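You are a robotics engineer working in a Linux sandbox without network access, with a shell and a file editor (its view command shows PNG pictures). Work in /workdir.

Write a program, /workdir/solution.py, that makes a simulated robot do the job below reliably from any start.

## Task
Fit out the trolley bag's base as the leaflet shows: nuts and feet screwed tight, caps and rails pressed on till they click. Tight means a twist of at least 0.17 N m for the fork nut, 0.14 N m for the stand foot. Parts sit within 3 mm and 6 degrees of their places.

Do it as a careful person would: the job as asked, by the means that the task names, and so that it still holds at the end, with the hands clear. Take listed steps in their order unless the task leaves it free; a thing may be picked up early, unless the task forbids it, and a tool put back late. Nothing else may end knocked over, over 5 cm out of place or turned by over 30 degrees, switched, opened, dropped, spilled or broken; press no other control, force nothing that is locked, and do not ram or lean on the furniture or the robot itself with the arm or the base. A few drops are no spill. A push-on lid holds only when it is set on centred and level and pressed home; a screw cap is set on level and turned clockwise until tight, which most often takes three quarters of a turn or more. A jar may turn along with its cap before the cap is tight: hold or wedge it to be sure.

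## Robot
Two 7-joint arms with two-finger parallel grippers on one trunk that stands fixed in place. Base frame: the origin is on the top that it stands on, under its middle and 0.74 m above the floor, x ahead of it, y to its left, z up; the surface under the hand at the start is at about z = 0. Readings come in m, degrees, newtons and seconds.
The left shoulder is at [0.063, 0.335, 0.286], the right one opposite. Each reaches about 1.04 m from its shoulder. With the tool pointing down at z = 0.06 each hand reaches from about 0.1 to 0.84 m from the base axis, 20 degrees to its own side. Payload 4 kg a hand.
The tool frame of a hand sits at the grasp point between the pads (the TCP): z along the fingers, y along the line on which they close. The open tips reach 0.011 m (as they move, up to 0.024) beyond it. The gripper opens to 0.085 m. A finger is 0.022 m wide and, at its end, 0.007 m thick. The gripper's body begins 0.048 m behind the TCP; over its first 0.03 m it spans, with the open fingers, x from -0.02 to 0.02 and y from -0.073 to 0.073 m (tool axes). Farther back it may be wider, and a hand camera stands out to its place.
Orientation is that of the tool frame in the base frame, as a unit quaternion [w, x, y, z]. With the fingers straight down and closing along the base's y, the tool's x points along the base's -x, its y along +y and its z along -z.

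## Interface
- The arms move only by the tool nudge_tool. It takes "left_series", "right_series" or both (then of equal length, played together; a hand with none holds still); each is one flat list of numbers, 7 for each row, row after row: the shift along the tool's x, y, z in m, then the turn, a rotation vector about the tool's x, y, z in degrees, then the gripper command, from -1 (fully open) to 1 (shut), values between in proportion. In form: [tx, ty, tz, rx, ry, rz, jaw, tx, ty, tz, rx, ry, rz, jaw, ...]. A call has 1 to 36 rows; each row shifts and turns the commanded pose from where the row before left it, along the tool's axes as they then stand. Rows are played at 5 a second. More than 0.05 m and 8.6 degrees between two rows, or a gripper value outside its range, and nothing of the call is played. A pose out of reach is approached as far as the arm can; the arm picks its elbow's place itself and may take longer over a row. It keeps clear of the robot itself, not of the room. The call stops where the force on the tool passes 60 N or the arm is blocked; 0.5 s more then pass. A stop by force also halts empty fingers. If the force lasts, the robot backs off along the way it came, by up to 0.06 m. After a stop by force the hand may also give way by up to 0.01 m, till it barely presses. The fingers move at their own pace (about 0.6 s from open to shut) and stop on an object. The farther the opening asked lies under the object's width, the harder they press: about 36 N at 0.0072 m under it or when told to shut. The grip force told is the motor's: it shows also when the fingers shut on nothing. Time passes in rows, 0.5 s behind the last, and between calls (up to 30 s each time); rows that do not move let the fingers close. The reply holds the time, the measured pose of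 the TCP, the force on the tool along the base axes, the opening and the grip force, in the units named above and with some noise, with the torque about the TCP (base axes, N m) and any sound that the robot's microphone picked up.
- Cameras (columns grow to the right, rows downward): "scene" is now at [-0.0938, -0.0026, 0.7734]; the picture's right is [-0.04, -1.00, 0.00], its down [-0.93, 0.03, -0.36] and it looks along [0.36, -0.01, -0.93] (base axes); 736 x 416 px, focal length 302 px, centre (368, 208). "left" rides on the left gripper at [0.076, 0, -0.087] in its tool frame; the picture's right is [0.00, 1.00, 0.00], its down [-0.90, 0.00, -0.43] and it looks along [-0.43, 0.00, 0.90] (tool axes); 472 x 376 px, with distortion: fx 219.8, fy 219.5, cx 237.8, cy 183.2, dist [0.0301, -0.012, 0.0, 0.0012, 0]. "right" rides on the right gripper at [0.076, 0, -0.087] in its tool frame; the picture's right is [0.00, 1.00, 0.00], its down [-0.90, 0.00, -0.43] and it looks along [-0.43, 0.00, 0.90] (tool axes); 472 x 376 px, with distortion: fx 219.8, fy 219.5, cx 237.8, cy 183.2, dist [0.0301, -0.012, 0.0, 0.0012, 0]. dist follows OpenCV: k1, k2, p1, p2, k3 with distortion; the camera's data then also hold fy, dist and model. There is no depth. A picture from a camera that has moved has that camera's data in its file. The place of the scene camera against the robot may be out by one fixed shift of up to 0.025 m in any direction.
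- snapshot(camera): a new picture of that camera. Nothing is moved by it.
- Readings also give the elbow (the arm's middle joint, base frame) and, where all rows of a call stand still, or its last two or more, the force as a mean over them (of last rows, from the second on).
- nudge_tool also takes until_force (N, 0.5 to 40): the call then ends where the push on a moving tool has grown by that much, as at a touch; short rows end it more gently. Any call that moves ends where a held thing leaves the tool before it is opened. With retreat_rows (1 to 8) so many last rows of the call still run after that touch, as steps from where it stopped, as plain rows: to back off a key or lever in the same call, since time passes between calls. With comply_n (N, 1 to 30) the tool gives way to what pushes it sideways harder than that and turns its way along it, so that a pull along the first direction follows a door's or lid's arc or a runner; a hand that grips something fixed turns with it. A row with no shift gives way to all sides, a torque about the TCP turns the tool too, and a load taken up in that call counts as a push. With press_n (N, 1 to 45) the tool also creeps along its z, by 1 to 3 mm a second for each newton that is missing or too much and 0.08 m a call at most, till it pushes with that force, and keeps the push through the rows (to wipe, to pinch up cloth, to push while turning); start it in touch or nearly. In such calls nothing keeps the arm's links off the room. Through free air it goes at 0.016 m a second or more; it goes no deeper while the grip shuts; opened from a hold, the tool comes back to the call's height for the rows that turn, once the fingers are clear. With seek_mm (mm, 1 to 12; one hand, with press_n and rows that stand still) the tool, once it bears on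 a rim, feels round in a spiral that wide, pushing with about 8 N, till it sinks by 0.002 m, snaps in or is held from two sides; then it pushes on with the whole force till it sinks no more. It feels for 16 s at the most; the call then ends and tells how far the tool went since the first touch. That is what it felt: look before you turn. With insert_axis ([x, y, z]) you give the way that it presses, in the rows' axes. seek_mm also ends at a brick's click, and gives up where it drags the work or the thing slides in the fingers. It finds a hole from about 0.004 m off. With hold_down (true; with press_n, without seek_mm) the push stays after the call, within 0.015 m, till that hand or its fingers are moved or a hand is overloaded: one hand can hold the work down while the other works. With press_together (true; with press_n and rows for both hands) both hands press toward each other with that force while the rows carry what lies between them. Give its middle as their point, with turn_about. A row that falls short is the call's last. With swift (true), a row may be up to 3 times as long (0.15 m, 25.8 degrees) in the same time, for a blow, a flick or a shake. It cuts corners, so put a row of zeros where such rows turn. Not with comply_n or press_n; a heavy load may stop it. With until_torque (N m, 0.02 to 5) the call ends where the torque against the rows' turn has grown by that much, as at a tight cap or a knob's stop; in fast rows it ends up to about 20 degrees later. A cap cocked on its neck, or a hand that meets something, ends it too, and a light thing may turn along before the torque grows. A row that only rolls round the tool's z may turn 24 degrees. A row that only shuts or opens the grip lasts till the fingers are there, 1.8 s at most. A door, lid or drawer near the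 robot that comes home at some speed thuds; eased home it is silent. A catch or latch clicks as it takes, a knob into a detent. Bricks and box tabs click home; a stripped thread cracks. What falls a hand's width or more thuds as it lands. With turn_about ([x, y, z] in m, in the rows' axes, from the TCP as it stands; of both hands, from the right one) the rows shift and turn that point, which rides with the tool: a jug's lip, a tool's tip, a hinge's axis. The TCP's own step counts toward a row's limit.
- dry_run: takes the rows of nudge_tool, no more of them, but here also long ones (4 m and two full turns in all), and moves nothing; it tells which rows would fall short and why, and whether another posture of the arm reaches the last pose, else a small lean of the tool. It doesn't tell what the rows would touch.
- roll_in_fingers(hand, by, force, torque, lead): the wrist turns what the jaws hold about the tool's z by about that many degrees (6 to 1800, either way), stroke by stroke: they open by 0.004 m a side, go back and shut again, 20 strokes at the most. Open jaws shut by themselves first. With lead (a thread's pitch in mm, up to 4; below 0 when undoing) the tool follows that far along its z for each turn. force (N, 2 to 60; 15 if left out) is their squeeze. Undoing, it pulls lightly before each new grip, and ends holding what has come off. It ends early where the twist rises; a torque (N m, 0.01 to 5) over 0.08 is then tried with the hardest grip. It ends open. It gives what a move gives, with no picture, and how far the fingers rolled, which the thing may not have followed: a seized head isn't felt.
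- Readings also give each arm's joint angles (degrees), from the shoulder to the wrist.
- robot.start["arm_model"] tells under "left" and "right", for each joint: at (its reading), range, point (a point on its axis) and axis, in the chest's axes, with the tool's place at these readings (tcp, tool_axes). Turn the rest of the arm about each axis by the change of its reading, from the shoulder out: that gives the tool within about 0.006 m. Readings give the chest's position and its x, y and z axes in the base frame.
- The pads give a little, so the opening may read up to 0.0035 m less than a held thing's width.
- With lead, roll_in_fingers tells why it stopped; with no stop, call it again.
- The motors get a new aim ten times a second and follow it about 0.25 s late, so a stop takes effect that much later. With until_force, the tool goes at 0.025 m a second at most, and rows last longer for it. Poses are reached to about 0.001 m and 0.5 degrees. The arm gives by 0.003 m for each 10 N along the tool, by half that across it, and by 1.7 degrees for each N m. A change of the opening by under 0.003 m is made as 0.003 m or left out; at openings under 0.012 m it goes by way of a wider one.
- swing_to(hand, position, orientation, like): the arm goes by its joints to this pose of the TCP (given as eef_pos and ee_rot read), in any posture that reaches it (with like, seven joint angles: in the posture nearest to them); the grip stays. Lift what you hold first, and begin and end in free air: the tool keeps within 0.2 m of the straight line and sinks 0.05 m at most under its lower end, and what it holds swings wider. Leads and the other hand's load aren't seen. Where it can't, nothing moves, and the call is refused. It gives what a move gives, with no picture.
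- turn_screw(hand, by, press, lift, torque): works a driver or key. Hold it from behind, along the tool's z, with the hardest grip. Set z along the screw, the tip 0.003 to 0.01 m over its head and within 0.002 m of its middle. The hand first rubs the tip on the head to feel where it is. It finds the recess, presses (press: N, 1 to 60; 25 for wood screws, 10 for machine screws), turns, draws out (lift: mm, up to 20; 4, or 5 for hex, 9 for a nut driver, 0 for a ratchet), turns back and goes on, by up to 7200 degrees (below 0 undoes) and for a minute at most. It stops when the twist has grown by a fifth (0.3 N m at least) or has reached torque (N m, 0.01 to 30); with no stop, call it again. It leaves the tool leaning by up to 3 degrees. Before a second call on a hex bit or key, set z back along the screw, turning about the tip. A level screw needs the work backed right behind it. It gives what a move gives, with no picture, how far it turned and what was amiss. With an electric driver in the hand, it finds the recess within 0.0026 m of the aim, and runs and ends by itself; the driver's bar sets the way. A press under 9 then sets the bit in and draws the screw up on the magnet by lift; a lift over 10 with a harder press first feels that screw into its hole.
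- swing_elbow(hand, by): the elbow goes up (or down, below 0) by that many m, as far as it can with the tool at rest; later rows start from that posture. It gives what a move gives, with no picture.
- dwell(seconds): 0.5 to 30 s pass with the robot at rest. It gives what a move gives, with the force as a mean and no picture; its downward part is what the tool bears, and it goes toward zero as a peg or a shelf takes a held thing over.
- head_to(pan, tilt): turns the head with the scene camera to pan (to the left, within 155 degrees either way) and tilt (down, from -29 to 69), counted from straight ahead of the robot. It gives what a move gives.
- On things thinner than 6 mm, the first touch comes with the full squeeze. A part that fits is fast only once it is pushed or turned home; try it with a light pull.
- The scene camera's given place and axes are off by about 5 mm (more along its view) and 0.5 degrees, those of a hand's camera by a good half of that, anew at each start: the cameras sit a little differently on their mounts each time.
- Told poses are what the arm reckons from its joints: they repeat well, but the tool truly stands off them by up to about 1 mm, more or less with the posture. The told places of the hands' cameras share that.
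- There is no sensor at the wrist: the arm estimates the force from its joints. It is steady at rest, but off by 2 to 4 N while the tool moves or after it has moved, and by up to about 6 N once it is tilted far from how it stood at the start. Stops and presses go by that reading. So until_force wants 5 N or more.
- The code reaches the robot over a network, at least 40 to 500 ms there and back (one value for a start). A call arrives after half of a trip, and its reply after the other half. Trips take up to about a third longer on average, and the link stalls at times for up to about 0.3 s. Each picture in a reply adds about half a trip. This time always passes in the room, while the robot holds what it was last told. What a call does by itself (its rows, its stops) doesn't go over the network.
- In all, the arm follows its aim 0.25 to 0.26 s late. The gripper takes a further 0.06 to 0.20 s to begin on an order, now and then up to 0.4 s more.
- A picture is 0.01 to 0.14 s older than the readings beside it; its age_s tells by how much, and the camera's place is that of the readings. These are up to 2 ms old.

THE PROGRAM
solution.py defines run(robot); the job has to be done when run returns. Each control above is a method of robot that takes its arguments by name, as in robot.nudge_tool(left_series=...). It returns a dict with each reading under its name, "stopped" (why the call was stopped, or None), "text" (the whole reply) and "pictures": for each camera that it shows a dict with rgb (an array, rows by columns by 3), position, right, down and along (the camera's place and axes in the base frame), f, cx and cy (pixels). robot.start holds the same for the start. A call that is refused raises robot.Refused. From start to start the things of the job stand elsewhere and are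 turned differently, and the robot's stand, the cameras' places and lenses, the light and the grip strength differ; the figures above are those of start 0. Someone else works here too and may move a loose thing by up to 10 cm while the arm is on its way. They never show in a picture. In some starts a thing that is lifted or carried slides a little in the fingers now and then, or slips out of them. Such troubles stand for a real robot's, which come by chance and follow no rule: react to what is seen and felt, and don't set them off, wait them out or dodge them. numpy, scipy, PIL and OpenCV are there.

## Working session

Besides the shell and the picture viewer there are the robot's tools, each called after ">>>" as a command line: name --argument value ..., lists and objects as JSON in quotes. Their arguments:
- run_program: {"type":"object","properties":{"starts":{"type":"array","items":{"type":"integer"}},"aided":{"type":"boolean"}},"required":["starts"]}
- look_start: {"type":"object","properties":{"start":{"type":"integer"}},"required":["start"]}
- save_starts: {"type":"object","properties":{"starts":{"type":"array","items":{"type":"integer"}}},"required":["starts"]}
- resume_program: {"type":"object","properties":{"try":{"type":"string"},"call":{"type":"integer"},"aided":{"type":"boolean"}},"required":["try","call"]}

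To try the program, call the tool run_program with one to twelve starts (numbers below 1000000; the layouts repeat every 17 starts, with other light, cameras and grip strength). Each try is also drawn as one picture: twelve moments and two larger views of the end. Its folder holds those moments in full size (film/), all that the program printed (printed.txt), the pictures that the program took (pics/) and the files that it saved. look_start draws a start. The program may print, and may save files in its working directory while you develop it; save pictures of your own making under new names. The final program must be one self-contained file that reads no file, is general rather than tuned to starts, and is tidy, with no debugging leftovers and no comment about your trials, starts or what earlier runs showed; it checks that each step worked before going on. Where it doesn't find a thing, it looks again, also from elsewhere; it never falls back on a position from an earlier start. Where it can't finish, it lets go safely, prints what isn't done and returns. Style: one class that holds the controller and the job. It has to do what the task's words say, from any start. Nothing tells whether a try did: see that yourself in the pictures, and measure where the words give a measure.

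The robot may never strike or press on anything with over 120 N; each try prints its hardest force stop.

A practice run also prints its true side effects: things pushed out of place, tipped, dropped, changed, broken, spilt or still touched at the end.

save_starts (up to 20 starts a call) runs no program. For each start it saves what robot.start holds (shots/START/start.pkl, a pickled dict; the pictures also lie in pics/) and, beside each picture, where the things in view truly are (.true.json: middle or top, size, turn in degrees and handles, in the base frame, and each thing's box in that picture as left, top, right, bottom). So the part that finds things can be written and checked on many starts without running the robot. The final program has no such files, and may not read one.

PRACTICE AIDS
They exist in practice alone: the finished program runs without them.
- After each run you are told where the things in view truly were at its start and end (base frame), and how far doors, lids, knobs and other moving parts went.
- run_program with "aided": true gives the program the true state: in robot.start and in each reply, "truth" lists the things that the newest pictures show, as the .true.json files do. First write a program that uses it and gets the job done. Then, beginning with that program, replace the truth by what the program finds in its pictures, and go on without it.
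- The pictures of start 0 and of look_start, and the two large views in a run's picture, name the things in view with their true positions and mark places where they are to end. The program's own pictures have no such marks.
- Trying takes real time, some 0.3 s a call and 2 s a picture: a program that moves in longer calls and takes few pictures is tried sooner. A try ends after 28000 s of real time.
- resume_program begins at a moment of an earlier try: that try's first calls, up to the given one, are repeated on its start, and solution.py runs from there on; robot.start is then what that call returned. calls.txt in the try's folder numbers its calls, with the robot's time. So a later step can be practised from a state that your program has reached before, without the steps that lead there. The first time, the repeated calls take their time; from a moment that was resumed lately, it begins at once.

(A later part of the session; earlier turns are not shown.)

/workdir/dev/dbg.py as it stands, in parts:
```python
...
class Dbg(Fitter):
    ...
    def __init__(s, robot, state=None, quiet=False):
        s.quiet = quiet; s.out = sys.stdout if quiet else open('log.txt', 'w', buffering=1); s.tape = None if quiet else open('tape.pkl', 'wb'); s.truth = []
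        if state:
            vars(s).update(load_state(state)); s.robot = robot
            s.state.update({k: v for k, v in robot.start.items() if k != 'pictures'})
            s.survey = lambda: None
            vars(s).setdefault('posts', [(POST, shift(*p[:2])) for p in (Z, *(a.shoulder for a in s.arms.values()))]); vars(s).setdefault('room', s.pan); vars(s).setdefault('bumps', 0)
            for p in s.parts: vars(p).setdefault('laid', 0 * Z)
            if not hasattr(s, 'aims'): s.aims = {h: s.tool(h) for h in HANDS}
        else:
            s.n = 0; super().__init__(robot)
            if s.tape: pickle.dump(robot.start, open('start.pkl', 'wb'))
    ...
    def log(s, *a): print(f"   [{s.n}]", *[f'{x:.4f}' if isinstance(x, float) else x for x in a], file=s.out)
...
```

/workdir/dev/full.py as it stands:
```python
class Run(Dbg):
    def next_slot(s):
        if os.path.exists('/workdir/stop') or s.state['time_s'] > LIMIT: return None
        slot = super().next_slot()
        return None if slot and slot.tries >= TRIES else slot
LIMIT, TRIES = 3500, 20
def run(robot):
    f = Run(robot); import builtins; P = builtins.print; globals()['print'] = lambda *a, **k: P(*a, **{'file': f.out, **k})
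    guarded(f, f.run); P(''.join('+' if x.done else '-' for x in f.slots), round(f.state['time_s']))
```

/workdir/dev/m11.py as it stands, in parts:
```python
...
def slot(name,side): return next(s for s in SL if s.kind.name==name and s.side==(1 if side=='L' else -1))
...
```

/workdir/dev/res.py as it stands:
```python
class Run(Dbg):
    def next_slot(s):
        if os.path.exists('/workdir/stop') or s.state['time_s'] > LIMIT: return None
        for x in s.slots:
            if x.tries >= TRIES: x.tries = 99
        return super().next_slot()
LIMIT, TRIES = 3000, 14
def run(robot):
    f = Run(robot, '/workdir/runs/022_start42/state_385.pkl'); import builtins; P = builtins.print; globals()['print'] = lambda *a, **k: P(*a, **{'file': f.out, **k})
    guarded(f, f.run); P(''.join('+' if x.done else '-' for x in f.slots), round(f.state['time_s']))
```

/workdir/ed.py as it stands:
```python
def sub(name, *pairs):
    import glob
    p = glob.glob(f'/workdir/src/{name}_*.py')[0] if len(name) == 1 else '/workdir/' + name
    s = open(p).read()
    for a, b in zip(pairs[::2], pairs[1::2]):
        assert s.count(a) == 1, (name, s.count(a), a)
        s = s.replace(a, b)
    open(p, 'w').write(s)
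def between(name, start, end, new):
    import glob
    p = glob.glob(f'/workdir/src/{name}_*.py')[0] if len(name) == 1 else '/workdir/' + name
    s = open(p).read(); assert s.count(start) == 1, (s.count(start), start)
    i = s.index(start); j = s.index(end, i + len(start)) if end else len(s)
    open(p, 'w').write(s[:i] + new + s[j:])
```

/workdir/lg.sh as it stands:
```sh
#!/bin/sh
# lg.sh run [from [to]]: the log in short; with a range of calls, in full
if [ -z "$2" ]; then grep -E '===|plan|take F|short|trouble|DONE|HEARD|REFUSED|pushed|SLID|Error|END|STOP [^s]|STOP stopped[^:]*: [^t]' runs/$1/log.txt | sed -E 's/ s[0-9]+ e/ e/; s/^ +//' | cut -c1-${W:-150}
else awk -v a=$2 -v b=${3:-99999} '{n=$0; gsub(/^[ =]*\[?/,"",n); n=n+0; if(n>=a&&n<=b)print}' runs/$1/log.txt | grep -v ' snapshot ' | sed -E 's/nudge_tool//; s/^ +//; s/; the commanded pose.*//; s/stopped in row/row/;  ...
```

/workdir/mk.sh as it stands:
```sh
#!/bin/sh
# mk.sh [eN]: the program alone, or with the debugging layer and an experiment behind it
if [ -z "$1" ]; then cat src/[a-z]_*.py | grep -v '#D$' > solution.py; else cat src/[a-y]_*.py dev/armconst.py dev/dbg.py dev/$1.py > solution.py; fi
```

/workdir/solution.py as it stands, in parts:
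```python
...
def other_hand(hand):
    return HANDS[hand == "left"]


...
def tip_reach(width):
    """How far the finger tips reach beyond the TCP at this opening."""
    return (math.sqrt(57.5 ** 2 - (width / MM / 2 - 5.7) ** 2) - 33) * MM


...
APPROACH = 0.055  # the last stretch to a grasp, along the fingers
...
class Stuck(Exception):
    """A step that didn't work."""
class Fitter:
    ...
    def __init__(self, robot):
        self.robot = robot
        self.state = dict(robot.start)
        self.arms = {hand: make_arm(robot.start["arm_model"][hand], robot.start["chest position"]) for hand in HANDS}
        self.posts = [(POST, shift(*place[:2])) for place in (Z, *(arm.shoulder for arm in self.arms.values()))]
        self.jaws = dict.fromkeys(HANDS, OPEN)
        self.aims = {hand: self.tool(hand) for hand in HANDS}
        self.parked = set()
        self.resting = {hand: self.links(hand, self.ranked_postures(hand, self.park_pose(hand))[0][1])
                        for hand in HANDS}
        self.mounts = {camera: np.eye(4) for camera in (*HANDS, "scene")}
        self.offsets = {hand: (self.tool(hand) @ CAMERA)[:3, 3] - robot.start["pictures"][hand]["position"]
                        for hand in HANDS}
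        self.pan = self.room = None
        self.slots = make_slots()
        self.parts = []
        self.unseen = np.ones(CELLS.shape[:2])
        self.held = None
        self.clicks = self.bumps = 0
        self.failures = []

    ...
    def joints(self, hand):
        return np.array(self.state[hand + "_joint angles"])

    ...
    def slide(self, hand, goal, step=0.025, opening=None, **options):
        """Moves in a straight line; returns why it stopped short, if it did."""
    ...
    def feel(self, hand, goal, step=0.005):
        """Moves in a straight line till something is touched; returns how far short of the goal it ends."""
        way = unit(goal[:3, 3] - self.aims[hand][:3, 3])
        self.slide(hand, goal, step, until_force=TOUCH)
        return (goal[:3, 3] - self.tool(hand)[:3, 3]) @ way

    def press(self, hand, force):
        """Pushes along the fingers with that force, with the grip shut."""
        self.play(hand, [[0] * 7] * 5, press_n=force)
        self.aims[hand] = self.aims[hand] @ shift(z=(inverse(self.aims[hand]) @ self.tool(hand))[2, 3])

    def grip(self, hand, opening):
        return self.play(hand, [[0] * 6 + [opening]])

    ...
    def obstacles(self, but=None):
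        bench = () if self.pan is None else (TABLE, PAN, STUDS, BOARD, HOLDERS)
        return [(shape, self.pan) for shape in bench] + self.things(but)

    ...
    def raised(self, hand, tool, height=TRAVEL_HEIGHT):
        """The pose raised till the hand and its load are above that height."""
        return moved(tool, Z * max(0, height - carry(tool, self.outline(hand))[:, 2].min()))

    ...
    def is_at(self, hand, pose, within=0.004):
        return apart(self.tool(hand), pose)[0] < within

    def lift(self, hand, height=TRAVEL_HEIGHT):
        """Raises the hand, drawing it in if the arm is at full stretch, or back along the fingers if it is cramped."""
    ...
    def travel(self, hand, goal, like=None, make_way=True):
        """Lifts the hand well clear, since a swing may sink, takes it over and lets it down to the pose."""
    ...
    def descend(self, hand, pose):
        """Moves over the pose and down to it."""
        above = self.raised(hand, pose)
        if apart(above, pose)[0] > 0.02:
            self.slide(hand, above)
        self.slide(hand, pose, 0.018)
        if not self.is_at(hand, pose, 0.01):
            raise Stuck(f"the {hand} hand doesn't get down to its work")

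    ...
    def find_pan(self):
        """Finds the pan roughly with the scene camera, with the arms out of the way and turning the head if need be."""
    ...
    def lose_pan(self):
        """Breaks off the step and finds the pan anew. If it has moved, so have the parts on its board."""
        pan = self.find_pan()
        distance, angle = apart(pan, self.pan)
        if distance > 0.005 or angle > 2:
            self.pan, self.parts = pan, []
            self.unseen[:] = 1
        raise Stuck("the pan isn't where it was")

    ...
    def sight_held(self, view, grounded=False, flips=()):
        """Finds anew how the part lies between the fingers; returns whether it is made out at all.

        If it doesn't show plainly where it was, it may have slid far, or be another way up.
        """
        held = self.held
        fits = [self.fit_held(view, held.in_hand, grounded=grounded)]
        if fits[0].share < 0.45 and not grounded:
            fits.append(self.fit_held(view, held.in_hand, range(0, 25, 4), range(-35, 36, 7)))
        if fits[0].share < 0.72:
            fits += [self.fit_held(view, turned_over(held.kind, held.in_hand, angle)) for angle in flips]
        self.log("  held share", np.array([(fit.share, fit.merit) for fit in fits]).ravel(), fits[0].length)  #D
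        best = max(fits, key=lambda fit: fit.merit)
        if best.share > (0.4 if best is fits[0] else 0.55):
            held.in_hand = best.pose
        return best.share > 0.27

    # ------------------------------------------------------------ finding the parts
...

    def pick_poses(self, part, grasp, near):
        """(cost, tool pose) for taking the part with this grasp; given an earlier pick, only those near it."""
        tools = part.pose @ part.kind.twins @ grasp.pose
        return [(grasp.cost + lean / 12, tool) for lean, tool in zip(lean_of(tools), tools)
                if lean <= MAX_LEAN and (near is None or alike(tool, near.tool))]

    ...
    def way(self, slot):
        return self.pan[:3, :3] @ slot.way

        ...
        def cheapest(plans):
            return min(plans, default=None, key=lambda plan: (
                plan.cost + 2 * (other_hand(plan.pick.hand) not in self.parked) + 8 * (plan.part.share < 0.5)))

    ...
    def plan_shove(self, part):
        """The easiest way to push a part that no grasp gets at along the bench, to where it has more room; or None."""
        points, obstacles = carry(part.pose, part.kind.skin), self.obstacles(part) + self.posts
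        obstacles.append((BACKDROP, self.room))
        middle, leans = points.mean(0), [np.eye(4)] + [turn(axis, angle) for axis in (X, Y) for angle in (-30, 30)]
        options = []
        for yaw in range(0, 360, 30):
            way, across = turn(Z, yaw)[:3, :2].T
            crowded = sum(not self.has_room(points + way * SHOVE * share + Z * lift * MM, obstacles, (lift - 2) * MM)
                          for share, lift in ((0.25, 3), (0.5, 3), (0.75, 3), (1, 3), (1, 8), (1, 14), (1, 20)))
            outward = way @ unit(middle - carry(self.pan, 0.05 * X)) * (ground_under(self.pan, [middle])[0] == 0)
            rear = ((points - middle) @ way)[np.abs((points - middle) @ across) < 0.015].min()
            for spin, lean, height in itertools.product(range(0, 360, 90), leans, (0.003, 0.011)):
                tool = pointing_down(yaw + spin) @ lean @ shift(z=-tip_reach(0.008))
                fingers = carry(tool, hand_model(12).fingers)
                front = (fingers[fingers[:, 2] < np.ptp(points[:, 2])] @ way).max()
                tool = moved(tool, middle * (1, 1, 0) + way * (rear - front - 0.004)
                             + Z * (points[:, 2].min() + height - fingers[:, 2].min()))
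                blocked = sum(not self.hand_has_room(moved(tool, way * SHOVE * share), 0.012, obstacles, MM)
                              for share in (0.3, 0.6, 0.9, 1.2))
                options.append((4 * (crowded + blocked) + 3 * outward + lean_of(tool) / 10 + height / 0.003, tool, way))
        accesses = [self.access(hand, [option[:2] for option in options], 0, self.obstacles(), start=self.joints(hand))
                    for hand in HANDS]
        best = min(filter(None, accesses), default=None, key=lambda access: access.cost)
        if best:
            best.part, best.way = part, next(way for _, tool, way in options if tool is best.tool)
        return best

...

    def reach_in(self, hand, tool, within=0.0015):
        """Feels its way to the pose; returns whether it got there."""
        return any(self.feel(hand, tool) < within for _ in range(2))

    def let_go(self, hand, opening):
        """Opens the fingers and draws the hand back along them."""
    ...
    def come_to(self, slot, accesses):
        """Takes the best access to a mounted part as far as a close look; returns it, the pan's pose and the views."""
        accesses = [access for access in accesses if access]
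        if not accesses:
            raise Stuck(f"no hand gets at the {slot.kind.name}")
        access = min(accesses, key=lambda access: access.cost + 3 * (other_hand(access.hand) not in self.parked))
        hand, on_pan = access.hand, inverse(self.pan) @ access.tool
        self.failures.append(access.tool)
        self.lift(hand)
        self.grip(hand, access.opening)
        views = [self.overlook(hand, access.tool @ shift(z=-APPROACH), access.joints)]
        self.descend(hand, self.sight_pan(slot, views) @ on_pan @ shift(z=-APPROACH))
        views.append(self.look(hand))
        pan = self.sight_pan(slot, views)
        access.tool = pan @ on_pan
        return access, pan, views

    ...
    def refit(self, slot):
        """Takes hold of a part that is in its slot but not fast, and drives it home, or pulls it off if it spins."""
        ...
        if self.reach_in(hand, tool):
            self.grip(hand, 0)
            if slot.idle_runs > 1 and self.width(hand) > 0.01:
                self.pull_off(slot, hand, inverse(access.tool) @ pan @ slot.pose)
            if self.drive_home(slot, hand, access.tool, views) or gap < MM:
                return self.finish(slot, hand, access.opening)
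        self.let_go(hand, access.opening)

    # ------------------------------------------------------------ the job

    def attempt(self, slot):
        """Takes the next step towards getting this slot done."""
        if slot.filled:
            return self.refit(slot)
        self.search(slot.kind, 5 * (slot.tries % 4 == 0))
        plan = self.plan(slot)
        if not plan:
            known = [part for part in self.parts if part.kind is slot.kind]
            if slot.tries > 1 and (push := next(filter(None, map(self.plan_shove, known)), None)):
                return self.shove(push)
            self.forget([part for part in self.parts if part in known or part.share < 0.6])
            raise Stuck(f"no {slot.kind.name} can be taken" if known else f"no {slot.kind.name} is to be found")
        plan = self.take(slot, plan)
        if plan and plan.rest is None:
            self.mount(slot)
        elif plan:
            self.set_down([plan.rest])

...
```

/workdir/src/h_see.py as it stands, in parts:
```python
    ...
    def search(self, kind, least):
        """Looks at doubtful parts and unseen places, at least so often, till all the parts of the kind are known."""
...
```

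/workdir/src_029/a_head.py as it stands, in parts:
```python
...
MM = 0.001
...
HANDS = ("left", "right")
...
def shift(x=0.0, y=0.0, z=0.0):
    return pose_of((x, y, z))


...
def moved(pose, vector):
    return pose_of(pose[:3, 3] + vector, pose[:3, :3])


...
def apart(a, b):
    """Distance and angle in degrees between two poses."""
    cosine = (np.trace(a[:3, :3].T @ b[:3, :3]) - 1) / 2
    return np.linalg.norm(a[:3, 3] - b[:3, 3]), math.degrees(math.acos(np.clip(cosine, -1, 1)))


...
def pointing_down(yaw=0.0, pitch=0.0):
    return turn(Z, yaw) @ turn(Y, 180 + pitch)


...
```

View /workdir/v/a.png

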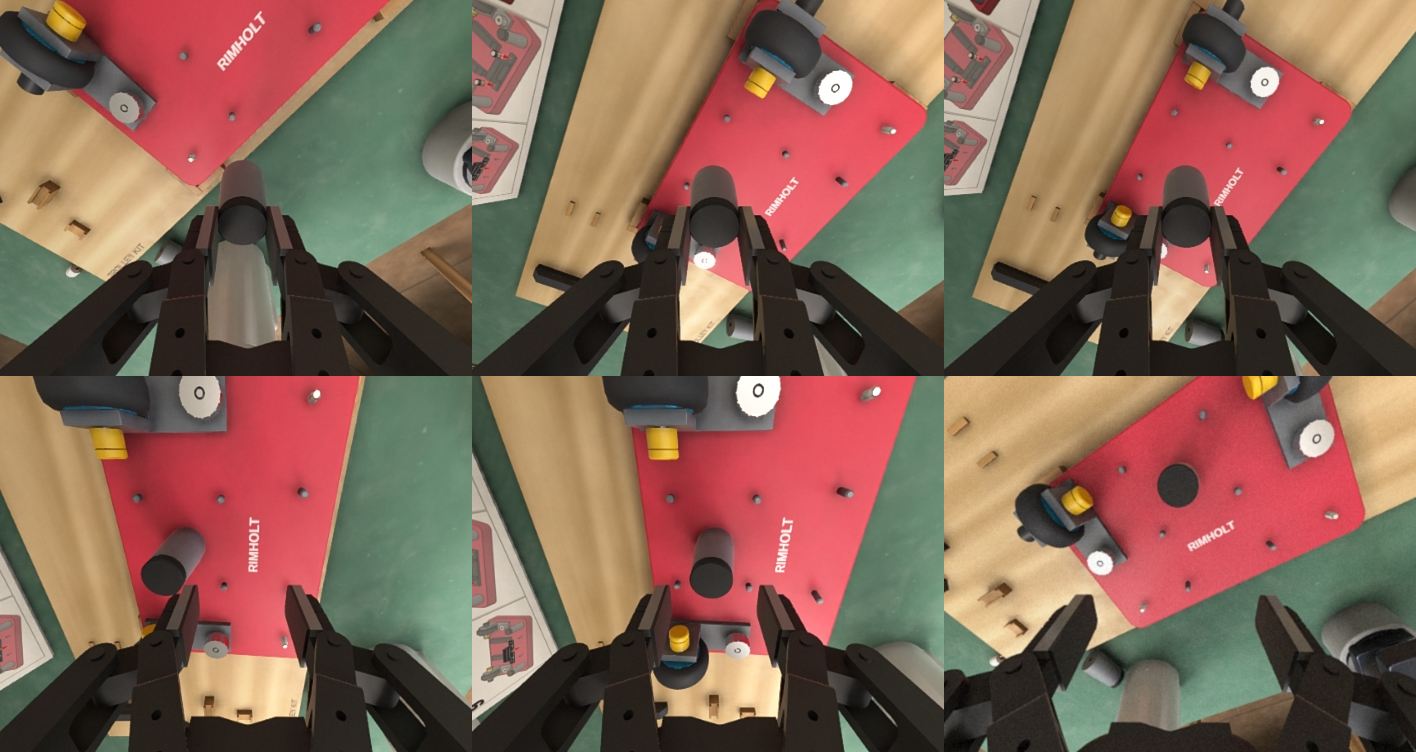

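```bash
cd /workdir && python3 - <<'EOF'
import re,glob
for f in sorted(glob.glob('runs/02[2-9]*/log.txt')+glob.glob('runs/030*/log.txt')):
    L=open(f).read().split('\n'); cur=''
    for i,l in enumerate(L):
        if l.startswith('==='): cur=' '.join(l.split()[4:-2])
        m=re.search(r'held share \[([^\]]*)\]',l)
        if m:
            v=list(map(float,m.group(1).split()))
            if v[0]<0.40: print(f.split('/')[1],l.split()[0],cur,v,re.sub(r'\s+',' ',L[i+1].split(']',1)[1])[:110])
EOF
```

```text
022_start36 [427] stand foot R [0.32, 0.31, 0.32, 0.31]  held [0. 0. 0.] [0. 0. 0.] true-est [ 0.6 -1.1 -1.4] yaw57.0 tilt176
022_start37 [38] wheel fork L [0.27, 0.26, 0.63, 0.43]  SLID [ 3.1 -0.1 26.9] [ 0.02 6.29 -0.03] true-est [2.7 0.3 4.2] yaw-90.0 tilt8
022_start42 [380] stand foot R [0.24, 0.18, 0.14, 0.14]  held [0. 0. 0.] [0. 0. 0.] true-est [ 6.6 -3.7 -11.3] yaw-101.0 tilt139
022_start42 [406] stand foot R [0.15, 0.14, 0.15, 0.14, 0.15, 0.05]  held [0. 0. 0.] [0. 0. 0.] true-est [ 6.4 9.1 -3.8] yaw157.0 tilt20
022_start42 [409] stand foot R [0.12, 0.12, 0.12, 0.12]  held [0. 0. 0.] [0. 0. 0.] true-est [ 9.5 6.3 -3.9] yaw136.0 tilt15
023_start42 [509] stand foot R [0.37, 0.36, 0.37, 0.36, 0.29, 0.25]  held [0. 0. 0.] [0. 0. 0.] true-est [-1. -0.4 -0.6] yaw148.0 tilt1
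024_start54 [63] wheel fork R [0.22, 0.15, 0.52, 0.32]  held [0. 0. 0.] [0. 0. 0.] true-est [ 5. 0.2 -28.5] yaw-90.0 tilt14
024_start54 [66] wheel fork R [0.24, 0.23, 0.64, 0.44]  SLID [-0.2 0.2 22.8] [-0.01 -0.57 -0.01] true-est [-0.4 0.2 -1.3] yaw-90.0 tilt4
024_start56 [471] stand foot R [0.14, 0.14, 0.75, 0.55, 0.11, 0.11]  SLID [ 0. -0. 19.7] [-0.07 -0.51 -0. ] true-est [-0.1 -0.5 -0.5] yaw39.0 tilt1
024_start59 [373] stand foot R [0.24, 0.23, 0.24, 0.23]  held [0. 0. 0.] [0. 0. 0.] true-est [ 0.5 -4.9 -14.2] yaw143.0 tilt137
028_start118 [92] fork nut L [0.38, 0.35, 0.38, 0.35, 0.35, 0.34]  held [0. 0. 0.] [0. 0. 0.] true-est [-1.3 1.2 -1.9] yaw-84.0 tilt6
028_start135 [337] axle pin L [0.18, 0.17]  held [0. 0. 0.] [0. 0. 0.] true-est [-0.4 3.2 8.1] yaw154.0 tilt84
028_start135 [358] axle pin L [0.31, 0.21]  held [0. 0. 0.] [0. 0. 0.] true-est [-0.9 3.1 7.1] yaw167.0 tilt87
028_start135 [424] axle pin L [0.18, 0.18, 0.4, 0.2]  held [0. 0. 0.] [0. 0. 0.] true-est [-0.5 1.1 0.1] yaw177.0 tilt90
028_start135 [428] axle pin L [0.19, 0.17]  held [0. 0. 0.] [0. 0. 0.] true-est [0.2 1. 0.2] yaw177.0 tilt90
028_start135 [473] axle pin R [0.38, 0.37]  held [0. 0. 0.] [0. 0. 0.] true-est [-0.7 0.1 0.2] yaw174.0 tilt89
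029_start123 [592] grab handle L [0.33, 0.2, 0.78, 0.58]  SLID [-12.6 0. 24.3] [-0.1 35.88 0.06] true-est [ 2.7 2. 15.8] yaw150.0 tilt25
029_start126 [39] wheel fork L [0.21, 0.21, 0.49, 0.29]  held [0. 0. 0.] [0. 0. 0.] true-est [ 5.8 0.7 -27.9] yaw-90.0 tilt23
029_start126 [47] wheel fork L [0.25, 0.24, 0.61, 0.41]  SLID [-10.1 -0.1 22.7] [ 0.02 -19.98 -0.04] true-est [ 1.4 -0.2 -1.6] yaw-90.0 tilt17
030_start127 [362] stand foot L [0.22, 0.15, 0.53, 0.33, 0.13, 0.12]  held [0. 0. 0.] [0. 0. 0.] true-est [ 0.5 -1.3 -25.7] yaw141.0 tilt1
030_start127 [370] stand foot L [0.21, 0.15, 0.72, 0.52]  SLID [-3.8 -0. 23.1] [-0.05 -6. -0. ] true-est [ 0.1 -0. -0.5] yaw129.0 tilt4
030_start130 [525] skid rail R [0.23, 0.19, 0.68, 0.48, 0.31, 0.31, 0.3, 0.22, 0.24, 0.24]  SLID [-7.7 -0.1 18.3] [ -0.03 -34.69 -0.03] true-est [-3. 0.1 -3.4] yaw90.0 tilt38
030_start131 [58] wheel fork L [0.38, 0.38, 0.68, 0.48]  SLID [-5.2 -0.2 -7.7] [ -0.11 -12.48 0.01] true-est [-1.5 -0.8 -2.7] yaw-90.0 tilt12
030_start131 [99] wheel fork L [0.3, 0.28, 0.66, 0.46]  SLID [-7.1 -0.1 -8.1] [ 0.06 -19.55 -0.02] true-est [-0.5 0.1 -1. ] yaw-90.0 tilt17
030_start135 [328] axle cap L [0.31, 0.24, 0.21, 0.21]  held [0. 0. 0.] [0. 0. 0.] true-est [-1. -2.4 3.5] yaw169.0 tilt85
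030_start135 [332] axle cap L [0.32, 0.31]  held [0. 0. 0.] [0. 0. 0.] true-est [ 0.1 -2.1 0. ] yaw169.0 tilt85
030_start135 [350] axle cap L [0.33, 0.32]  held [0. 0. 0.] [0. 0. 0.] true-est [-0.3 -1.9 -0. ] yaw169.0 tilt86
030_start135 [368] axle cap L [0.37, 0.36]  held [0. 0. 0.] [0. 0. 0.] true-est [-0.3 -2.2 0. ] yaw170.0 tilt86
030_start135 [386] axle cap L [0.35, 0.34]  held [0. 0. 0.] [0. 0. 0.] true-est [ 0.3 -2.1 -0. ] yaw170.0 tilt86
030_start135 [404] axle cap L [0.37, 0.36]  held [0. 0. 0.] [0. 0. 0.] true-est [ 0.3 -2.2 -0. ] yaw170.0 tilt86
030_start135 [422] axle cap L [0.39, 0.38]  held [0. 0. 0.] [0. 0. 0.] true-est [ 0.1 -2.3 0. ] yaw171.0 tilt86
030_start135 [440] axle cap L [0.35, 0.33]  held [0. 0. 0.] [0. 0. 0.] true-est [ 0.1 -1.9 -0. ] yaw171.0 tilt86
030_start135 [482] axle cap R [0.38, 0.38]  held [0. 0. 0.] [0. 0. 0.] true-est [-0.5 1.1 0. ] yaw-178.0 tilt90
030_start135 [552] stand foot R [0.33, 0.31, 0.33, 0.31, 0.3, 0.23]  held [0. 0. 0.] [0. 0. 0.] true-est [-0.4 -0.1 0.9] yaw-172.0 tilt1
030_start135 [555] stand foot R [0.37, 0.35, 0.37, 0.35, 0.3, 0.23]  held [0. 0. 0.] [0. 0. 0.] true-est [-0.3 -0.6 0.5] yaw-171.0 tilt1
```

```bash
cd /workdir && W=170 ./lg.sh 030_start131 27 112 | cut -c1-170
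```

```text
[27] PAN [240.   70.2  37. ] 0.1349 cpu 17.5748
[27]   part wheel[405 236  37]z0.00 s9107 e0.78 g1.5
[27]   part axle pin[270 360  27]z-0.00 s1170 e0.63 g1.5
[27]   part axle cap[216 380  26]z0.00 s1311 e0.67 g1.5
[27]   part wheel[406 -95  37]z0.00 s7867 e0.85 g1.4
[27]   part axle pin[ 271 -218   27]z0.00 s1040 e0.58 g1.4
[27]   part axle cap[ 217 -240   26]z0.00 s902 e0.70 g1.5
[27]   part grab handle[ 383 -220   25]z1.00 s7225 e0.80 g1.5
[27]   part stand foot[ 149 -137   39]z1.00 s3955 e0.71 g1.5
[27]   part fork nut[  96 -203    7]z1.00 s1170 e0.81 g1.5
[27]   part wheel fork[387 306  32]z1.00 s9406 e0.76 g1.5
[27]   part stand foot[205 437  40]z1.00 s2532 e0.69 g1.6
[27]   part handle cap[235 298  16]z1.00 s778 e0.58 g1.4
[27]   part skid rail[391 366  17]z1.00 s3997 e0.87 g1.5
[27]   part skid rail[459 450  16]z0.99 s1634 e0.88 g1.7
[27]   part wheel fork[ 328 -340   26]z0.99 s4329 e0.53 g1.5
[27]   part handle cap[ 162 -290   14]z1.00 s845 e0.79 g1.6
[27]   part axle pin[ 126 -154    2]z-0.32 s62 e0.43 g1.5
=== [27] t85 cpu18 wheel fork L try 1
[27] plan right wheel fork[ 328 -340   26]z0.99 s4329 e0.53 g1.5 cost3.3 lean9 w38 open54 rest None
28 t102   r[ 129.7 -196.8  240.7] l10 y30 w54.0 F[0 0 1]
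29 t105 swing_to  r[ 334.2 -298.7  180.4] l9 y-69 w54.0 F[1 0 0] dq50 off2
30 t106   r[ 333.8 -298.9  150.6] l9 y-69 w54.0 F[ 1 -1  1]
32 t110   r[ 351.  -346.1  150.9] l9 y-69 w54.0 F[-1 -2  2]
33 t111   r[ 351.  -344.8  108.2] l9 y-69 w54.0 F[0 0 2]
[34]   - grab handle[ 382 -219   26]z1.00 s5200 e0.77 g1.5
[34]   - wheel fork[ 327 -338   28]z0.99 s3230 e0.49 g1.5
[34]   + grab handle[ 382 -219   27]z1.00 s13553 e0.75 g0.9 true-est [-0.3 -0.5 -0.6] yaw4.0 tilt0
[34]   + wheel fork[ 327 -338   29]z0.99 s6782 e0.49 g0.9 true-est [ 1.6 -4.1  0.3] yaw-69.0 tilt18
[34]   + fork nut[ 347 -353    5]z0.02 s344 e0.86 g0.9 true-est [-249.9  150.4    2.6] yaw59.0 tilt0
[34] again right wheel fork[ 327 -338   29]z0.99 s6782 e0.49 g0.9 cost3.9 lean8 w38 open54 rest None
35 t117   r[ 352.1 -340.   111.2] l8 y-69 w54.0 F[ 2 -2  2]
36 t120  {'until_force': 6} r[ 349.9 -332.8   56. ] l8 y-69 w54.3 F[3 0 0]
37 t122   r[ 350.  -333.    56.1] l8 y-69 w38.4 F[3 0 3]
38 t124   r[ 349.2 -333.4  178.3] l8 y-69 w38.4 F[-1  0  0] H[-0.6 -0.3 -0.1]t10
[38] take True
39 t125   r[ 349.4 -333.2  208.1] l8 y-69 w38.4 F[ 1 -1  2] H[-0.8 -0.2 -0.3]t10
40 t131 swing_to  r[301.2 128.5 205.4] l0 y-90 w38.4 F[ 2 -1  1] dq97 off0 H[-1.1 -0.3  0.1]t3
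41 t132   r[302.  128.5 175.4] l0 y-90 w38.4 F[-1 -2  2] H[-0.9 -0.6  0. ]t3
[42]   held share [0.58 0.53] 580.1775
[42]   held [-0.1 -0.1 -1.2] [ 0.05  1.46 -0.02] true-est [-0.2  0.5 -1.2] yaw-90.0 tilt3
[42]   pan share 0.9111 321.7074
[42]   pan [239.4  70.4  37.2] [0.04 0.01 0.1 ]
43 t134   r[302.4 178.8 173.4] l1 y-90 w38.4 F[ 0 -1  1] H[-0.1 -0.3  1.7]t2
44 t136   r[303.  178.7 113.2] l1 y-90 w38.4 F[ 2 -2  0] H[-0.7 -0.3  1.5]t2
[45]   held share [0.58 0.56] 582.2696
[45]   held [-0.  -0.1  0.1] [ 0.04  0.53 -0.02] true-est [-0.4  0.2 -1.3] yaw-90.0 tilt2
[45]   pan share 0.8749 630.0961
[45]   pan [239.3  70.5  37.1] [-0.06 -0.    0.12]
[45] aim [302.94 178.6   86.06]
46 t138   r[303.3 178.2 110.2] l2 y-90 w38.4 F[ 0 -2  0] H[-0.4 -0.8  0.7]t2
47 t140  {'until_force': 6} r[304.  178.7 105. ] l2 y-90 w38.1 F[ 0 -1  1] H[-1.1 -0.1 -1.4]t5 STOP row 5: touch
[47] short 0.0189
48 t140   r[302.6 178.4 110.3] l2 y-90 w38.1 F[ 0 -2  1] H[-0.7 -0.5 -1.1]t5
49 t142   r[303.4 179.  110.1] l2 y-90 w38.1 F[ 1 -2  0] H[-0.7 -0.1 -0.5]t4
50 t144  {'until_force': 6} r[304.9 179.9 101.5] l2 y-90 w38.1 F[ 0 -3  0] H[-1.   0.  -3.9]t10 STOP row 6: touch
[50] short 0.0154
51 t144   r[303.3 178.9 110.4] l2 y-90 w38.1 F[0 0 0] H[-0.6  0.  -3.2]t9
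52 t145   r[301.3 179.  110.4] l2 y-90 w38.1 F[0 0 0] H[-0.6  0.1 -3.2]t9
53 t147  {'until_force': 6} r[301.3 178.   99.9] l2 y-90 w38.1 F[0 1 1] H[-1.5  0.1 -3.6]t11 STOP row 6: touch
[53] short 0.0138
54 t149   r[301.6 178.6 110.5] l2 y-90 w38.1 F[ 0 -1 -2] H[-0.9 -0.5 -4. ]t11
55 t150   r[303.9 177.5 110.3] l2 y-90 w38.1 F[ 0 -1 -1] H[-1.2 -0.6 -4.2]t11
56 t152  {'until_force': 6} r[304.6 177.7  97.5] l2 y-90 w38.1 F[-1 -2  0] H[-0.9  0.6 -5. ]t12 STOP row 7: touch
[56] short 0.0114
57 t153   r[304.2 177.7 110.9] l2 y-90 w38.1 F[-2 -2  1] H[-1.5 -0.4 -4.6]t12
[58]   held share [0.38 0.38 0.68 0.48] 564.0716
[58]   SLID [-5.2 -0.2 -7.7] [ -0.11 -12.48   0.01] true-est [-1.5 -0.8 -2.7] yaw-90.0 tilt12
[58]   pan share 0.8464 635.0040
[58]   pan [239.2  70.4  37.3] [-0.    0.03  0.11]
[58] aim [298.18 178.23  83.93]
59 t156   r[298.3 177.7 109.2] l10 y-90 w38.1 F[ 4 -2  2] H[-1.6 -0.   2.8]t0
60 t159  {'until_force': 6} r[298.8 178.6  87. ] l10 y-90 w38.1 F[ 1 -2  1] H[-1.1 -0.1  2.7]t0 STOP row 9: touch
[60] short 0.0031
61 t160   r[298.4 178.3 108.3] l10 y-90 w38.1 F[-1  0  0] H[-0.8  0.6  3.1]t0
62 t161   r[298.6 178.2 108.2] l10 y-90 w38.1 F[-1  0 -1] H[-1.   0.5  2.9]t0
63 t164  {'until_force': 6} r[298.9 178.7  86.9] l10 y-90 w38.1 F[ 0 -1  2] H[-1.2  0.   2.6]t0 STOP row 9: touch
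[63] short 0.0030
64 t165   r[298.7 178.5 108.2] l10 y-90 w38.1 F[ 0 -2  1] H[-1.1 -0.2  2.9]t0
65 t166   r[298.1 177.5 108. ] l11 y-90 w38.1 F[ 3 -2  1] H[-0.5 -0.2  2.8]t0
66 t167  {'until_force': 6} r[297.3 178.5 108.5] l10 y-90 w38.1 F[1 1 0] H[-1.5 -0.2  2.1]t3 STOP row 3: touch
[66] short 0.0246
67 t168   r[297.1 178.5 108.3] l10 y-90 w38.1 F[1 1 0] H[-1.3  0.8  1.9]t3
68 t169   r[299.6 176.6 107.4] l10 y-90 w38.1 F[ 1 -1  1] H[-1.6 -0.1  1. ]t3
69 t172  {'until_force': 6} r[300.1 177.9  87.8] l11 y-90 w38.1 F[2 0 1] H[-1.2  0.2  1.4]t3 STOP row 9: touch
[69] short 0.0039
70 t174   r[299.1 176.7 108.6] l10 y-90 w38.1 F[ 1 -2 -1] H[-1.1 -0.   1.3]t3
71 t174   r[298.6 180.  107.4] l10 y-90 w38.1 F[ 1 -1 -1] H[-1.6  0.2  1. ]t3
72 t176  {'until_force': 6} r[298.5 180.  105.3] l10 y-90 w38.1 F[0 0 2] H[-1.4  0.3  1. ]t4 STOP row 3: touch
[72] short 0.0214
73 t177   r[297.8 179.9 107.9] l11 y-90 w38.1 F[ 1 -2  0] H[-0.8  0.2  0.5]t3
74 t178   r[297.1 176.7 108.9] l11 y-90 w38.1 F[0 0 1] H[-1.3 -0.   1.5]t3
75 t179  {'until_force': 6} r[297.2 176.7 104.9] l10 y-90 w38.1 F[0 0 2] H[-1.1  0.   0.6]t4 STOP row 4: touch
[75] short 0.0210
76 t180   r[297.2 176.5 108.4] l10 y-90 w38.1 F[0 2 2] H[-1.2 -0.2  1.1]t4
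77 t181   r[300.1 178.1 108. ] l10 y-90 w38.1 F[2 0 2] H[-1.   0.4  0.7]t4
78 t184  {'until_force': 6} r[300.7 178.3  88.1] l11 y-90 w38.1 F[ 2 -2  3] H[-0.8  0.6  0.7]t4 STOP row 9: touch
[78] short 0.0042
79 t185   r[300.1 178.2 108.1] l11 y-90 w38.1 F[ 2 -1  1] H[-1.1  0.5  0.7]t4
80 t186   r[296.7 179.4 108.1] l11 y-90 w38.1 F[2 0 1] H[-0.7  0.7  0.8]t4
81 t188  {'until_force': 6} r[298.  179.2  93.4] l11 y-90 w38.1 F[1 1 2] H[ 0.   0.5 -4.9]t17 STOP row 9: touch
[81] short 0.0095
82 t190   r[296.1 179.3 107.9] l11 y-90 w38.1 F[-1  0  2] H[-0.2  0.6 -4.4]t17
83 t191   r[298.9 175.8 108.1] l11 y-90 w38.1 F[0 0 1] H[ 0.   0.1 -4.2]t17
84 t193  {'until_force': 6} r[299.6 176.1  93.1] l11 y-90 w38.1 F[ 0 -1  4] H[-0.5  0.4 -5.3]t17 STOP row 8: touch
[84] short 0.0092
85 t194   r[298.9 176.1 107.8] l11 y-90 w38.1 F[ 2 -1  3] H[-0.9  0.4 -4.6]t17
86 t195   r[298.6 180.2 107.2] l11 y-90 w38.1 F[2 0 1] H[-0.5  0.5 -5.2]t17
87 t197  {'until_force': 6} r[299.2 180.1  93.2] l11 y-90 w38.1 F[ 2 -1  4] H[-0.1  0.4 -5.1]t17 STOP row 7: touch
[87] short 0.0093
88 t198   r[298.6 180.6 107.4] l11 y-90 w38.1 F[ 1 -1  0] H[-0.6  0.9 -5. ]t17
89 t199   r[295.8 177.2 108.7] l11 y-90 w38.1 F[2 0 0] H[-0.8  0.5 -4.8]t17
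90 t201  {'until_force': 6} r[296.3 177.4  94. ] l11 y-90 w38.1 F[ 2 -1  2] H[-0.2  0.7 -5.3]t17 STOP row 7: touch
[90] short 0.0101
91 t203   r[295.7 176.8 108.5] l11 y-90 w38.1 F[ 0 -2  0] H[-0.7  0.1 -4.9]t17
92 t204   r[301.  177.5 107.9] l11 y-90 w38.1 F[ 1 -1  1] H[-1.   0.8 -4.6]t17
93 t206  {'until_force': 6} r[301.4 177.9  92.5] l11 y-90 w38.1 F[ 1 -1  3] H[-0.4  0.2 -4.8]t17 STOP row 9: touch
[93] short 0.0086
94 t207   r[300.5 177.  107.8] l11 y-90 w38.1 F[2 1 0] H[-0.5  0.3 -4.6]t17
[94] trouble the wheel fork doesn't go into its place
95 t208   r[300.5 176.8 171.5] l11 y-90 w38.1 F[1 1 2] H[-0.5  0.1 -4.9]t17
96 t210   r[300.7 177.2 202. ] l11 y-90 w38.1 F[4 1 0] H[-0.6  0.5 -5.4]t17
97 t212 swing_to  r[439.7 140.4 201.7] l10 y-90 w38.1 F[2 0 2] dq18 off1 H[-0.6  0.7 -4.6]t17
98 t213   r[439.3 140.6 171.8] l10 y-90 w38.1 F[ 3 -1  2] H[-0.3  0.8 -4.4]t17
[99]   held share [0.3  0.28 0.66 0.46] 568.8514
[99]   SLID [-7.1 -0.1 -8.1] [  0.06 -19.55  -0.02] true-est [-0.5  0.1 -1. ] yaw-90.0 tilt17
100 t215   r[438.9 140.3 210.9] l10 y-90 w38.1 F[2 0 1] H[-1.1  0.6 -0.1]t17
101 t219 swing_to  r[430.7 133.8 201.5] l30 y-120 w38.1 F[4 0 3] dq47 off2 H[-0.5  0.   0.5]t3
102 t220   r[431.  133.7 172. ] l30 y-120 w38.1 F[4 0 3] H[-1.   0.1  0.8]t3
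[103]   held share [0.74 0.7 ] 474.2015
[103]   held [-0.1  0.1  0.2] [ 0.08  1.77 -0.03] true-est [ 0.3 -0.  -1. ] yaw-120.0 tilt3
104 t222   r[431.2 133.6 174.9] l30 y-120 w38.1 F[ 4 -1  3] H[-0.4 -0.   0.8]t3
105 t223   r[430.1 133.4  95.8] l30 y-120 w38.1 F[2 0 3] H[0.  0.6 0.9]t3
106 t226  {'until_force': 6} r[431.9 133.9  57.5] l30 y-120 w38.1 F[ 4 -2  5] H[-0.   0.6 -0.6]t1
107 t228   r[431.8 133.9  57.2] l30 y-120 w54.3 F[ 4 -1  1]
108 t229   r[406.4 147.9 102.7] l30 y-120 w54.3 F[5 0 2]
109 t230   r[406.8 147.6 102.4] l30 y-120 w62.4 F[ 5 -1  2]
110 t232   r[382.2 161.5 150.1] l30 y-120 w62.4 F[ 3 -1  2]
=== [110] t232 cpu29 wheel fork L try 2
[110] plan right wheel fork[420 141  32]z1.00 s0 e1.00 ginf cost4.5 lean0 w34 open50 rest None
111 t234   r[382.7 161.4 149.5] l30 y-120 w50.4 F[ 3 -1  2]
112 t235   r[382.3 161.1 177.5] l30 y-120 w50.4 F[ 0 -1  2]
```

```bash
cd /workdir && cat > /tmp/e2.py <<'EOF'
from ed import *
sub('h', '''        """Moves over the pose and down to it."""
        above = self.raised(hand, pose)
        if apart(above, pose)[0] > 0.02:
            self.slide(hand, above)
        self.slide(hand, pose, 0.018)
        if not self.is_at(hand, pose, 0.01):
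''', '''        """Moves over the pose and feels its way down to it."""
        above = self.raised(hand, pose)
        if apart(above, pose)[0] > 0.02:
            self.slide(hand, above)
        self.reach_in(hand, pose, 0.003)
        if not self.is_at(hand, pose, 0.01):
''', '''range(0, 25, 4), range(-35, 36, 7)''', '''range(0, 33, 4), range(-35, 36, 7)''',
'''        if best.share > (0.4 if best is fits[0] else 0.55):
            held.in_hand = best.pose
        return best.share > 0.27
''', '''        plain = best.share > (0.4 if best is fits[0] else 0.45 if fits[0].share < 0.3 else 0.55)
        if plain:
            held.in_hand = best.pose
        return plain or fits[0].share > 0.27
''', '''        pan = self.find_pan()
        distance, angle = apart(pan, self.pan)
''', '''        self.pan_losses += 1
        pan = self.find_pan()
        distance, angle = apart(pan, self.pan)
''')
sub('g', '''self.clicks = self.bumps = 0''', '''self.clicks = self.bumps = self.pan_losses = 0''',
'''    def press(self, hand, force):''', '''    def reach_in(self, hand, goal, within=0.0015):
        """Feels its way to the pose; returns whether it got there."""
        return any(self.feel(hand, goal) < within for _ in range(2))

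    def press(self, hand, force):''')
sub('j', '''    def reach_in(self, hand, tool, within=0.0015):
        """Feels its way to the pose; returns whether it got there."""
        return any(self.feel(hand, tool) < within for _ in range(2))

''', '', '''    # ------------------------------------------------------------ the job

''', '''    def reseat_pan(self):
        """Presses the pan down into its holders, out of which a part that jams on its stud may lift it."""
        self.pan_losses = 0
        options = [(abs(x) / 0.02, self.pan @ shift(x) @ pointing_down(yaw) @ shift(z=-tip_reach(0) - 0.002))
                   for x in (0, -0.025, 0.033, 0.062) for yaw in range(0, 360, 90)]
        access = cheapest(self.access(hand, options, 0, self.obstacles(), start=self.joints(hand)) for hand in HANDS)
        if access:
            self.lift(access.hand)
            self.grip(access.hand, 0)
            self.travel(access.hand, access.tool @ shift(z=-APPROACH), access.joints)
            if self.feel(access.hand, moved(access.tool, -Z * 0.006)) > MM:
                self.press(access.hand, 20)
            self.slide(access.hand, self.aims[access.hand] @ shift(z=-APPROACH))

    # ------------------------------------------------------------ the job

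''', '''        if slot.filled:
            return self.refit(slot)
''', '''        if self.pan_losses > 1:
            self.reseat_pan()
        if slot.filled:
            return self.refit(slot)
''', '''        accesses = [access for access in accesses if access]
        if not accesses:
            raise Stuck(f"no hand gets at the {slot.kind.name}")
        access = min(accesses, key=lambda access: access.cost + 3 * (other_hand(access.hand) not in self.parked))
''', '''        access = self.easiest(accesses)
        if not access:
            raise Stuck(f"no hand gets at the {slot.kind.name}")
''')
sub('j', 'access = cheapest(self.access(hand, options, 0, self.obstacles(), start=self.joints(hand)) for hand in HANDS)',
 'access = self.easiest(self.access(hand, options, 0, self.obstacles(), start=self.joints(hand)) for hand in HANDS)')
sub('i', '''    def pick_poses(self''', '''    def easiest(self, accesses):
        """The best of the accesses that there are, counting it if the other hand must first make way."""
        return min(filter(None, accesses), default=None,
                   key=lambda access: access.cost + 3 * (other_hand(access.hand) not in self.parked))

    def pick_poses(self''', '''        accesses = [self.access(hand, [option[:2] for option in options], 0, self.obstacles(), start=self.joints(hand))
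                    for hand in HANDS]
        best = min(filter(None, accesses), default=None, key=lambda access: access.cost)
''', '''        poses = [option[:2] for option in options]
        best = self.easiest(self.access(hand, poses, 0, self.obstacles(), start=self.joints(hand)) for hand in HANDS)
''')
EOF
python3 /tmp/e2.py; grep -n "def unit" -A4 src/a_head.py; cat res.sh; sed -i "s/vars(s).setdefault('bumps', 0)/vars(s).setdefault('bumps', 0); vars(s).setdefault('pan_losses', 0)/" dev/dbg.py; ls dev; ./mk.sh; awk 'length>120' solution.py
```

```text
36:def unit(v):
37-    v = np.asarray(v, float)
38-    return v / (np.linalg.norm(v, axis=-1, keepdims=True) + 1e-15)
39-
40-
#!/bin/sh
# res.sh RUN N: a debug build that goes on from that run's state N
sed "s|f = Run(robot)|f = Run(robot, '/workdir/runs/$1/state_$2.pkl')|" dev/full.py > dev/res.py; ./mk.sh res
armconst.py
base.py
cam.py
camlist.py
crops.py
dbg.py
e1.py
e10.py
e11.py
e12.py
e12a.py
e12b.py
e2.py
e3.py
e4.py
e5.py
e6.py
e7.py
e8.py
e9.py
endview.py
full.py
k1.py
lab.py
m1.py
m10.py
m11.py
m12.py
m13.py
m14.py
m15.py
m16.py
m17.py
m2.py
m3.py
m4.py
m5.py
m6.py
m7.py
m8.py
m9.py
mkviews.py
mock.py
n1.py
n2.py
n3.py
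n4.py
np0.py
np1.py
np2.py
p1.py
p2.py
p3.py
p4.py
pall.sh
pins.py
pins2.py
pp.py
q1.py
q2.py
q3.py
q4.py
q5.py
q6.py
q7.py
r1.py
r2.py
r3.py
r4.py
r5.py
r6.py
replay.py
res.py
s1.py
s2.py
s3.py
same.py
stray.py
t1.py
t2.py
t3.py
takes.py
tilt.py
top.py
tort.py
v1.py
v10.py
v2.py
v3.py
v4.py
v5.py
v6.py
v7.py
v8.py
v9.py
vis.py
w1.py
w2.py
w3.py
w4.py
w5.py
w6.py
x1.py
x2.py
x3.py
x4.py
x5.py
        access = self.easiest(self.access(hand, options, 0, self.obstacles(), start=self.joints(hand)) for hand in HANDS)
```

```bash
cd /workdir && python3 - <<'EOF'
from ed import *
between('j', '    def reseat_pan(self):', '    # ------------------------------------------------------------ the job', '''    def reseat_pan(self):
        """Presses the pan down into its holders, out of which a part that jams on its stud may lift it."""
        self.pan_losses, obstacles = 0, self.obstacles()
        options = [(abs(x) / 0.02, self.pan @ shift(x) @ pointing_down(yaw) @ shift(z=-tip_reach(0) - 0.002))
                   for x in (0, -0.025, 0.033, 0.062) for yaw in range(0, 360, 90)]
        access = self.easiest(self.access(hand, options, 0, obstacles, start=self.joints(hand)) for hand in HANDS)
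        if not access:
            return
        hand, near = access.hand, access.tool @ shift(z=-APPROACH)
        self.lift(hand)
        self.grip(hand, 0)
        self.travel(hand, self.raised(hand, near), access.joints)
        self.descend(hand, near)
        if self.feel(hand, moved(access.tool, -Z * 0.006)) > MM:
            self.press(hand, 20)
        self.slide(hand, near)

''')
EOF
./mk.sh; awk 'length>120' solution.py; ./res.sh 030_start127 391; tail -3 solution.py | cut -c1-150
```

```text
def run(robot):
    f = Run(robot, '/workdir/runs/030_start127/state_391.pkl'); import builtins; P = builtins.print; globals()['print'] = lambda *a, **k: P(*a, **{'fi
    guarded(f, f.run); P(''.join('+' if x.done else '-' for x in f.slots), round(f.state['time_s']))
```

>>> resume_program --try "030_start127" --call 391 --aided true

```text
start 127: the program ran to its end; ended at 2022 s after 374 calls; force stops 0; side effects: none; picture: runs/031_start127/film.png
truly, at the start (base frame, m): grab handle middle [0.377, -0.271, 0.025], turned 97.0 degrees; wheel fork middle [0.437, 0.355, 0.033], turned -90.0 degrees; trolley wheel middle [0.455, 0.285, 0.037], turned -61.0 degrees; axle pin middle [0.32, 0.408, 0.027], turned -180.0 degrees; wheel fork middle [0.458, -0.118, 0.033], turned -90.0 degrees; trolley wheel middle [0.455, -0.045, 0.037], turned -62.0 degrees; axle pin middle [0.32, -0.168, 0.027], turned 0.0 degrees; fork nut middle [0.151, 0.299, 0.008], turned 98.0 degrees; axle cap middle [0.267, 0.43, 0.026], turned 180.0 degrees; skid rail middle [0.395, 0.487, 0.018], turned 133.0 degrees; stand foot middle [0.132, 0.373, 0.016], turned -90.0 degrees; handle cap middle [0.231, 0.512, 0.008], turned 175.0 degrees; fork nut middle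 [0.134, -0.212, 0.008], turned 150.0 degrees; axle cap middle [0.267, -0.19, 0.026], turned 0.0 degrees; skid rail middle [0.44, 0.415, 0.018], turned -90.0 degrees; stand foot middle [0.252, -0.075, 0.04], turned 130.0 degrees
truly, at the end (base frame, m): grab handle middle [0.224, 0.119, 0.054], turned -90.0 degrees; wheel fork middle [0.329, 0.011, 0.061], turned -90.0 degrees; trolley wheel middle [0.351, 0.011, 0.072], turned -180.0 degrees; wheel fork middle [0.329, 0.228, 0.061], turned -90.0 degrees; trolley wheel middle [0.352, 0.228, 0.072], turned 0.0 degrees; fork nut middle [0.296, 0.011, 0.051], turned 71.0 degrees; axle cap middle [0.351, 0.039, 0.072], turned -1.0 degrees; skid rail middle [0.323, 0.161, 0.046], turned 90.0 degrees; stand foot middle [0.224, 0.012, 0.068], turned -49.0 degrees; handle cap middle [0.224, 0.072, 0.05], turned 174.0 degrees; fork nut middle [0.296, 0.227, 0.051], turned -179.0 degrees; axle cap middle [0.352, 0.2, 0.072], turned 180.0 degrees; skid rail middle [0.323, 0.077, 0.046], turned -90.0 degrees; stand foot middle [0.224, 0.228, 0.068], turned 148.0 degrees; handle cap middle [0.224, 0.168, 0.05], turned -165.0 degrees; lining middle [0.129, -0.606, 0.015], its own corners [[0.091, -0.636, 0.001], [0.041, -0.569, 0.001], [0.091, -0.567, 0.028], [0.211, -0.681, 0.001]], 31% lying open
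+++++++++++++++++ 2022
```

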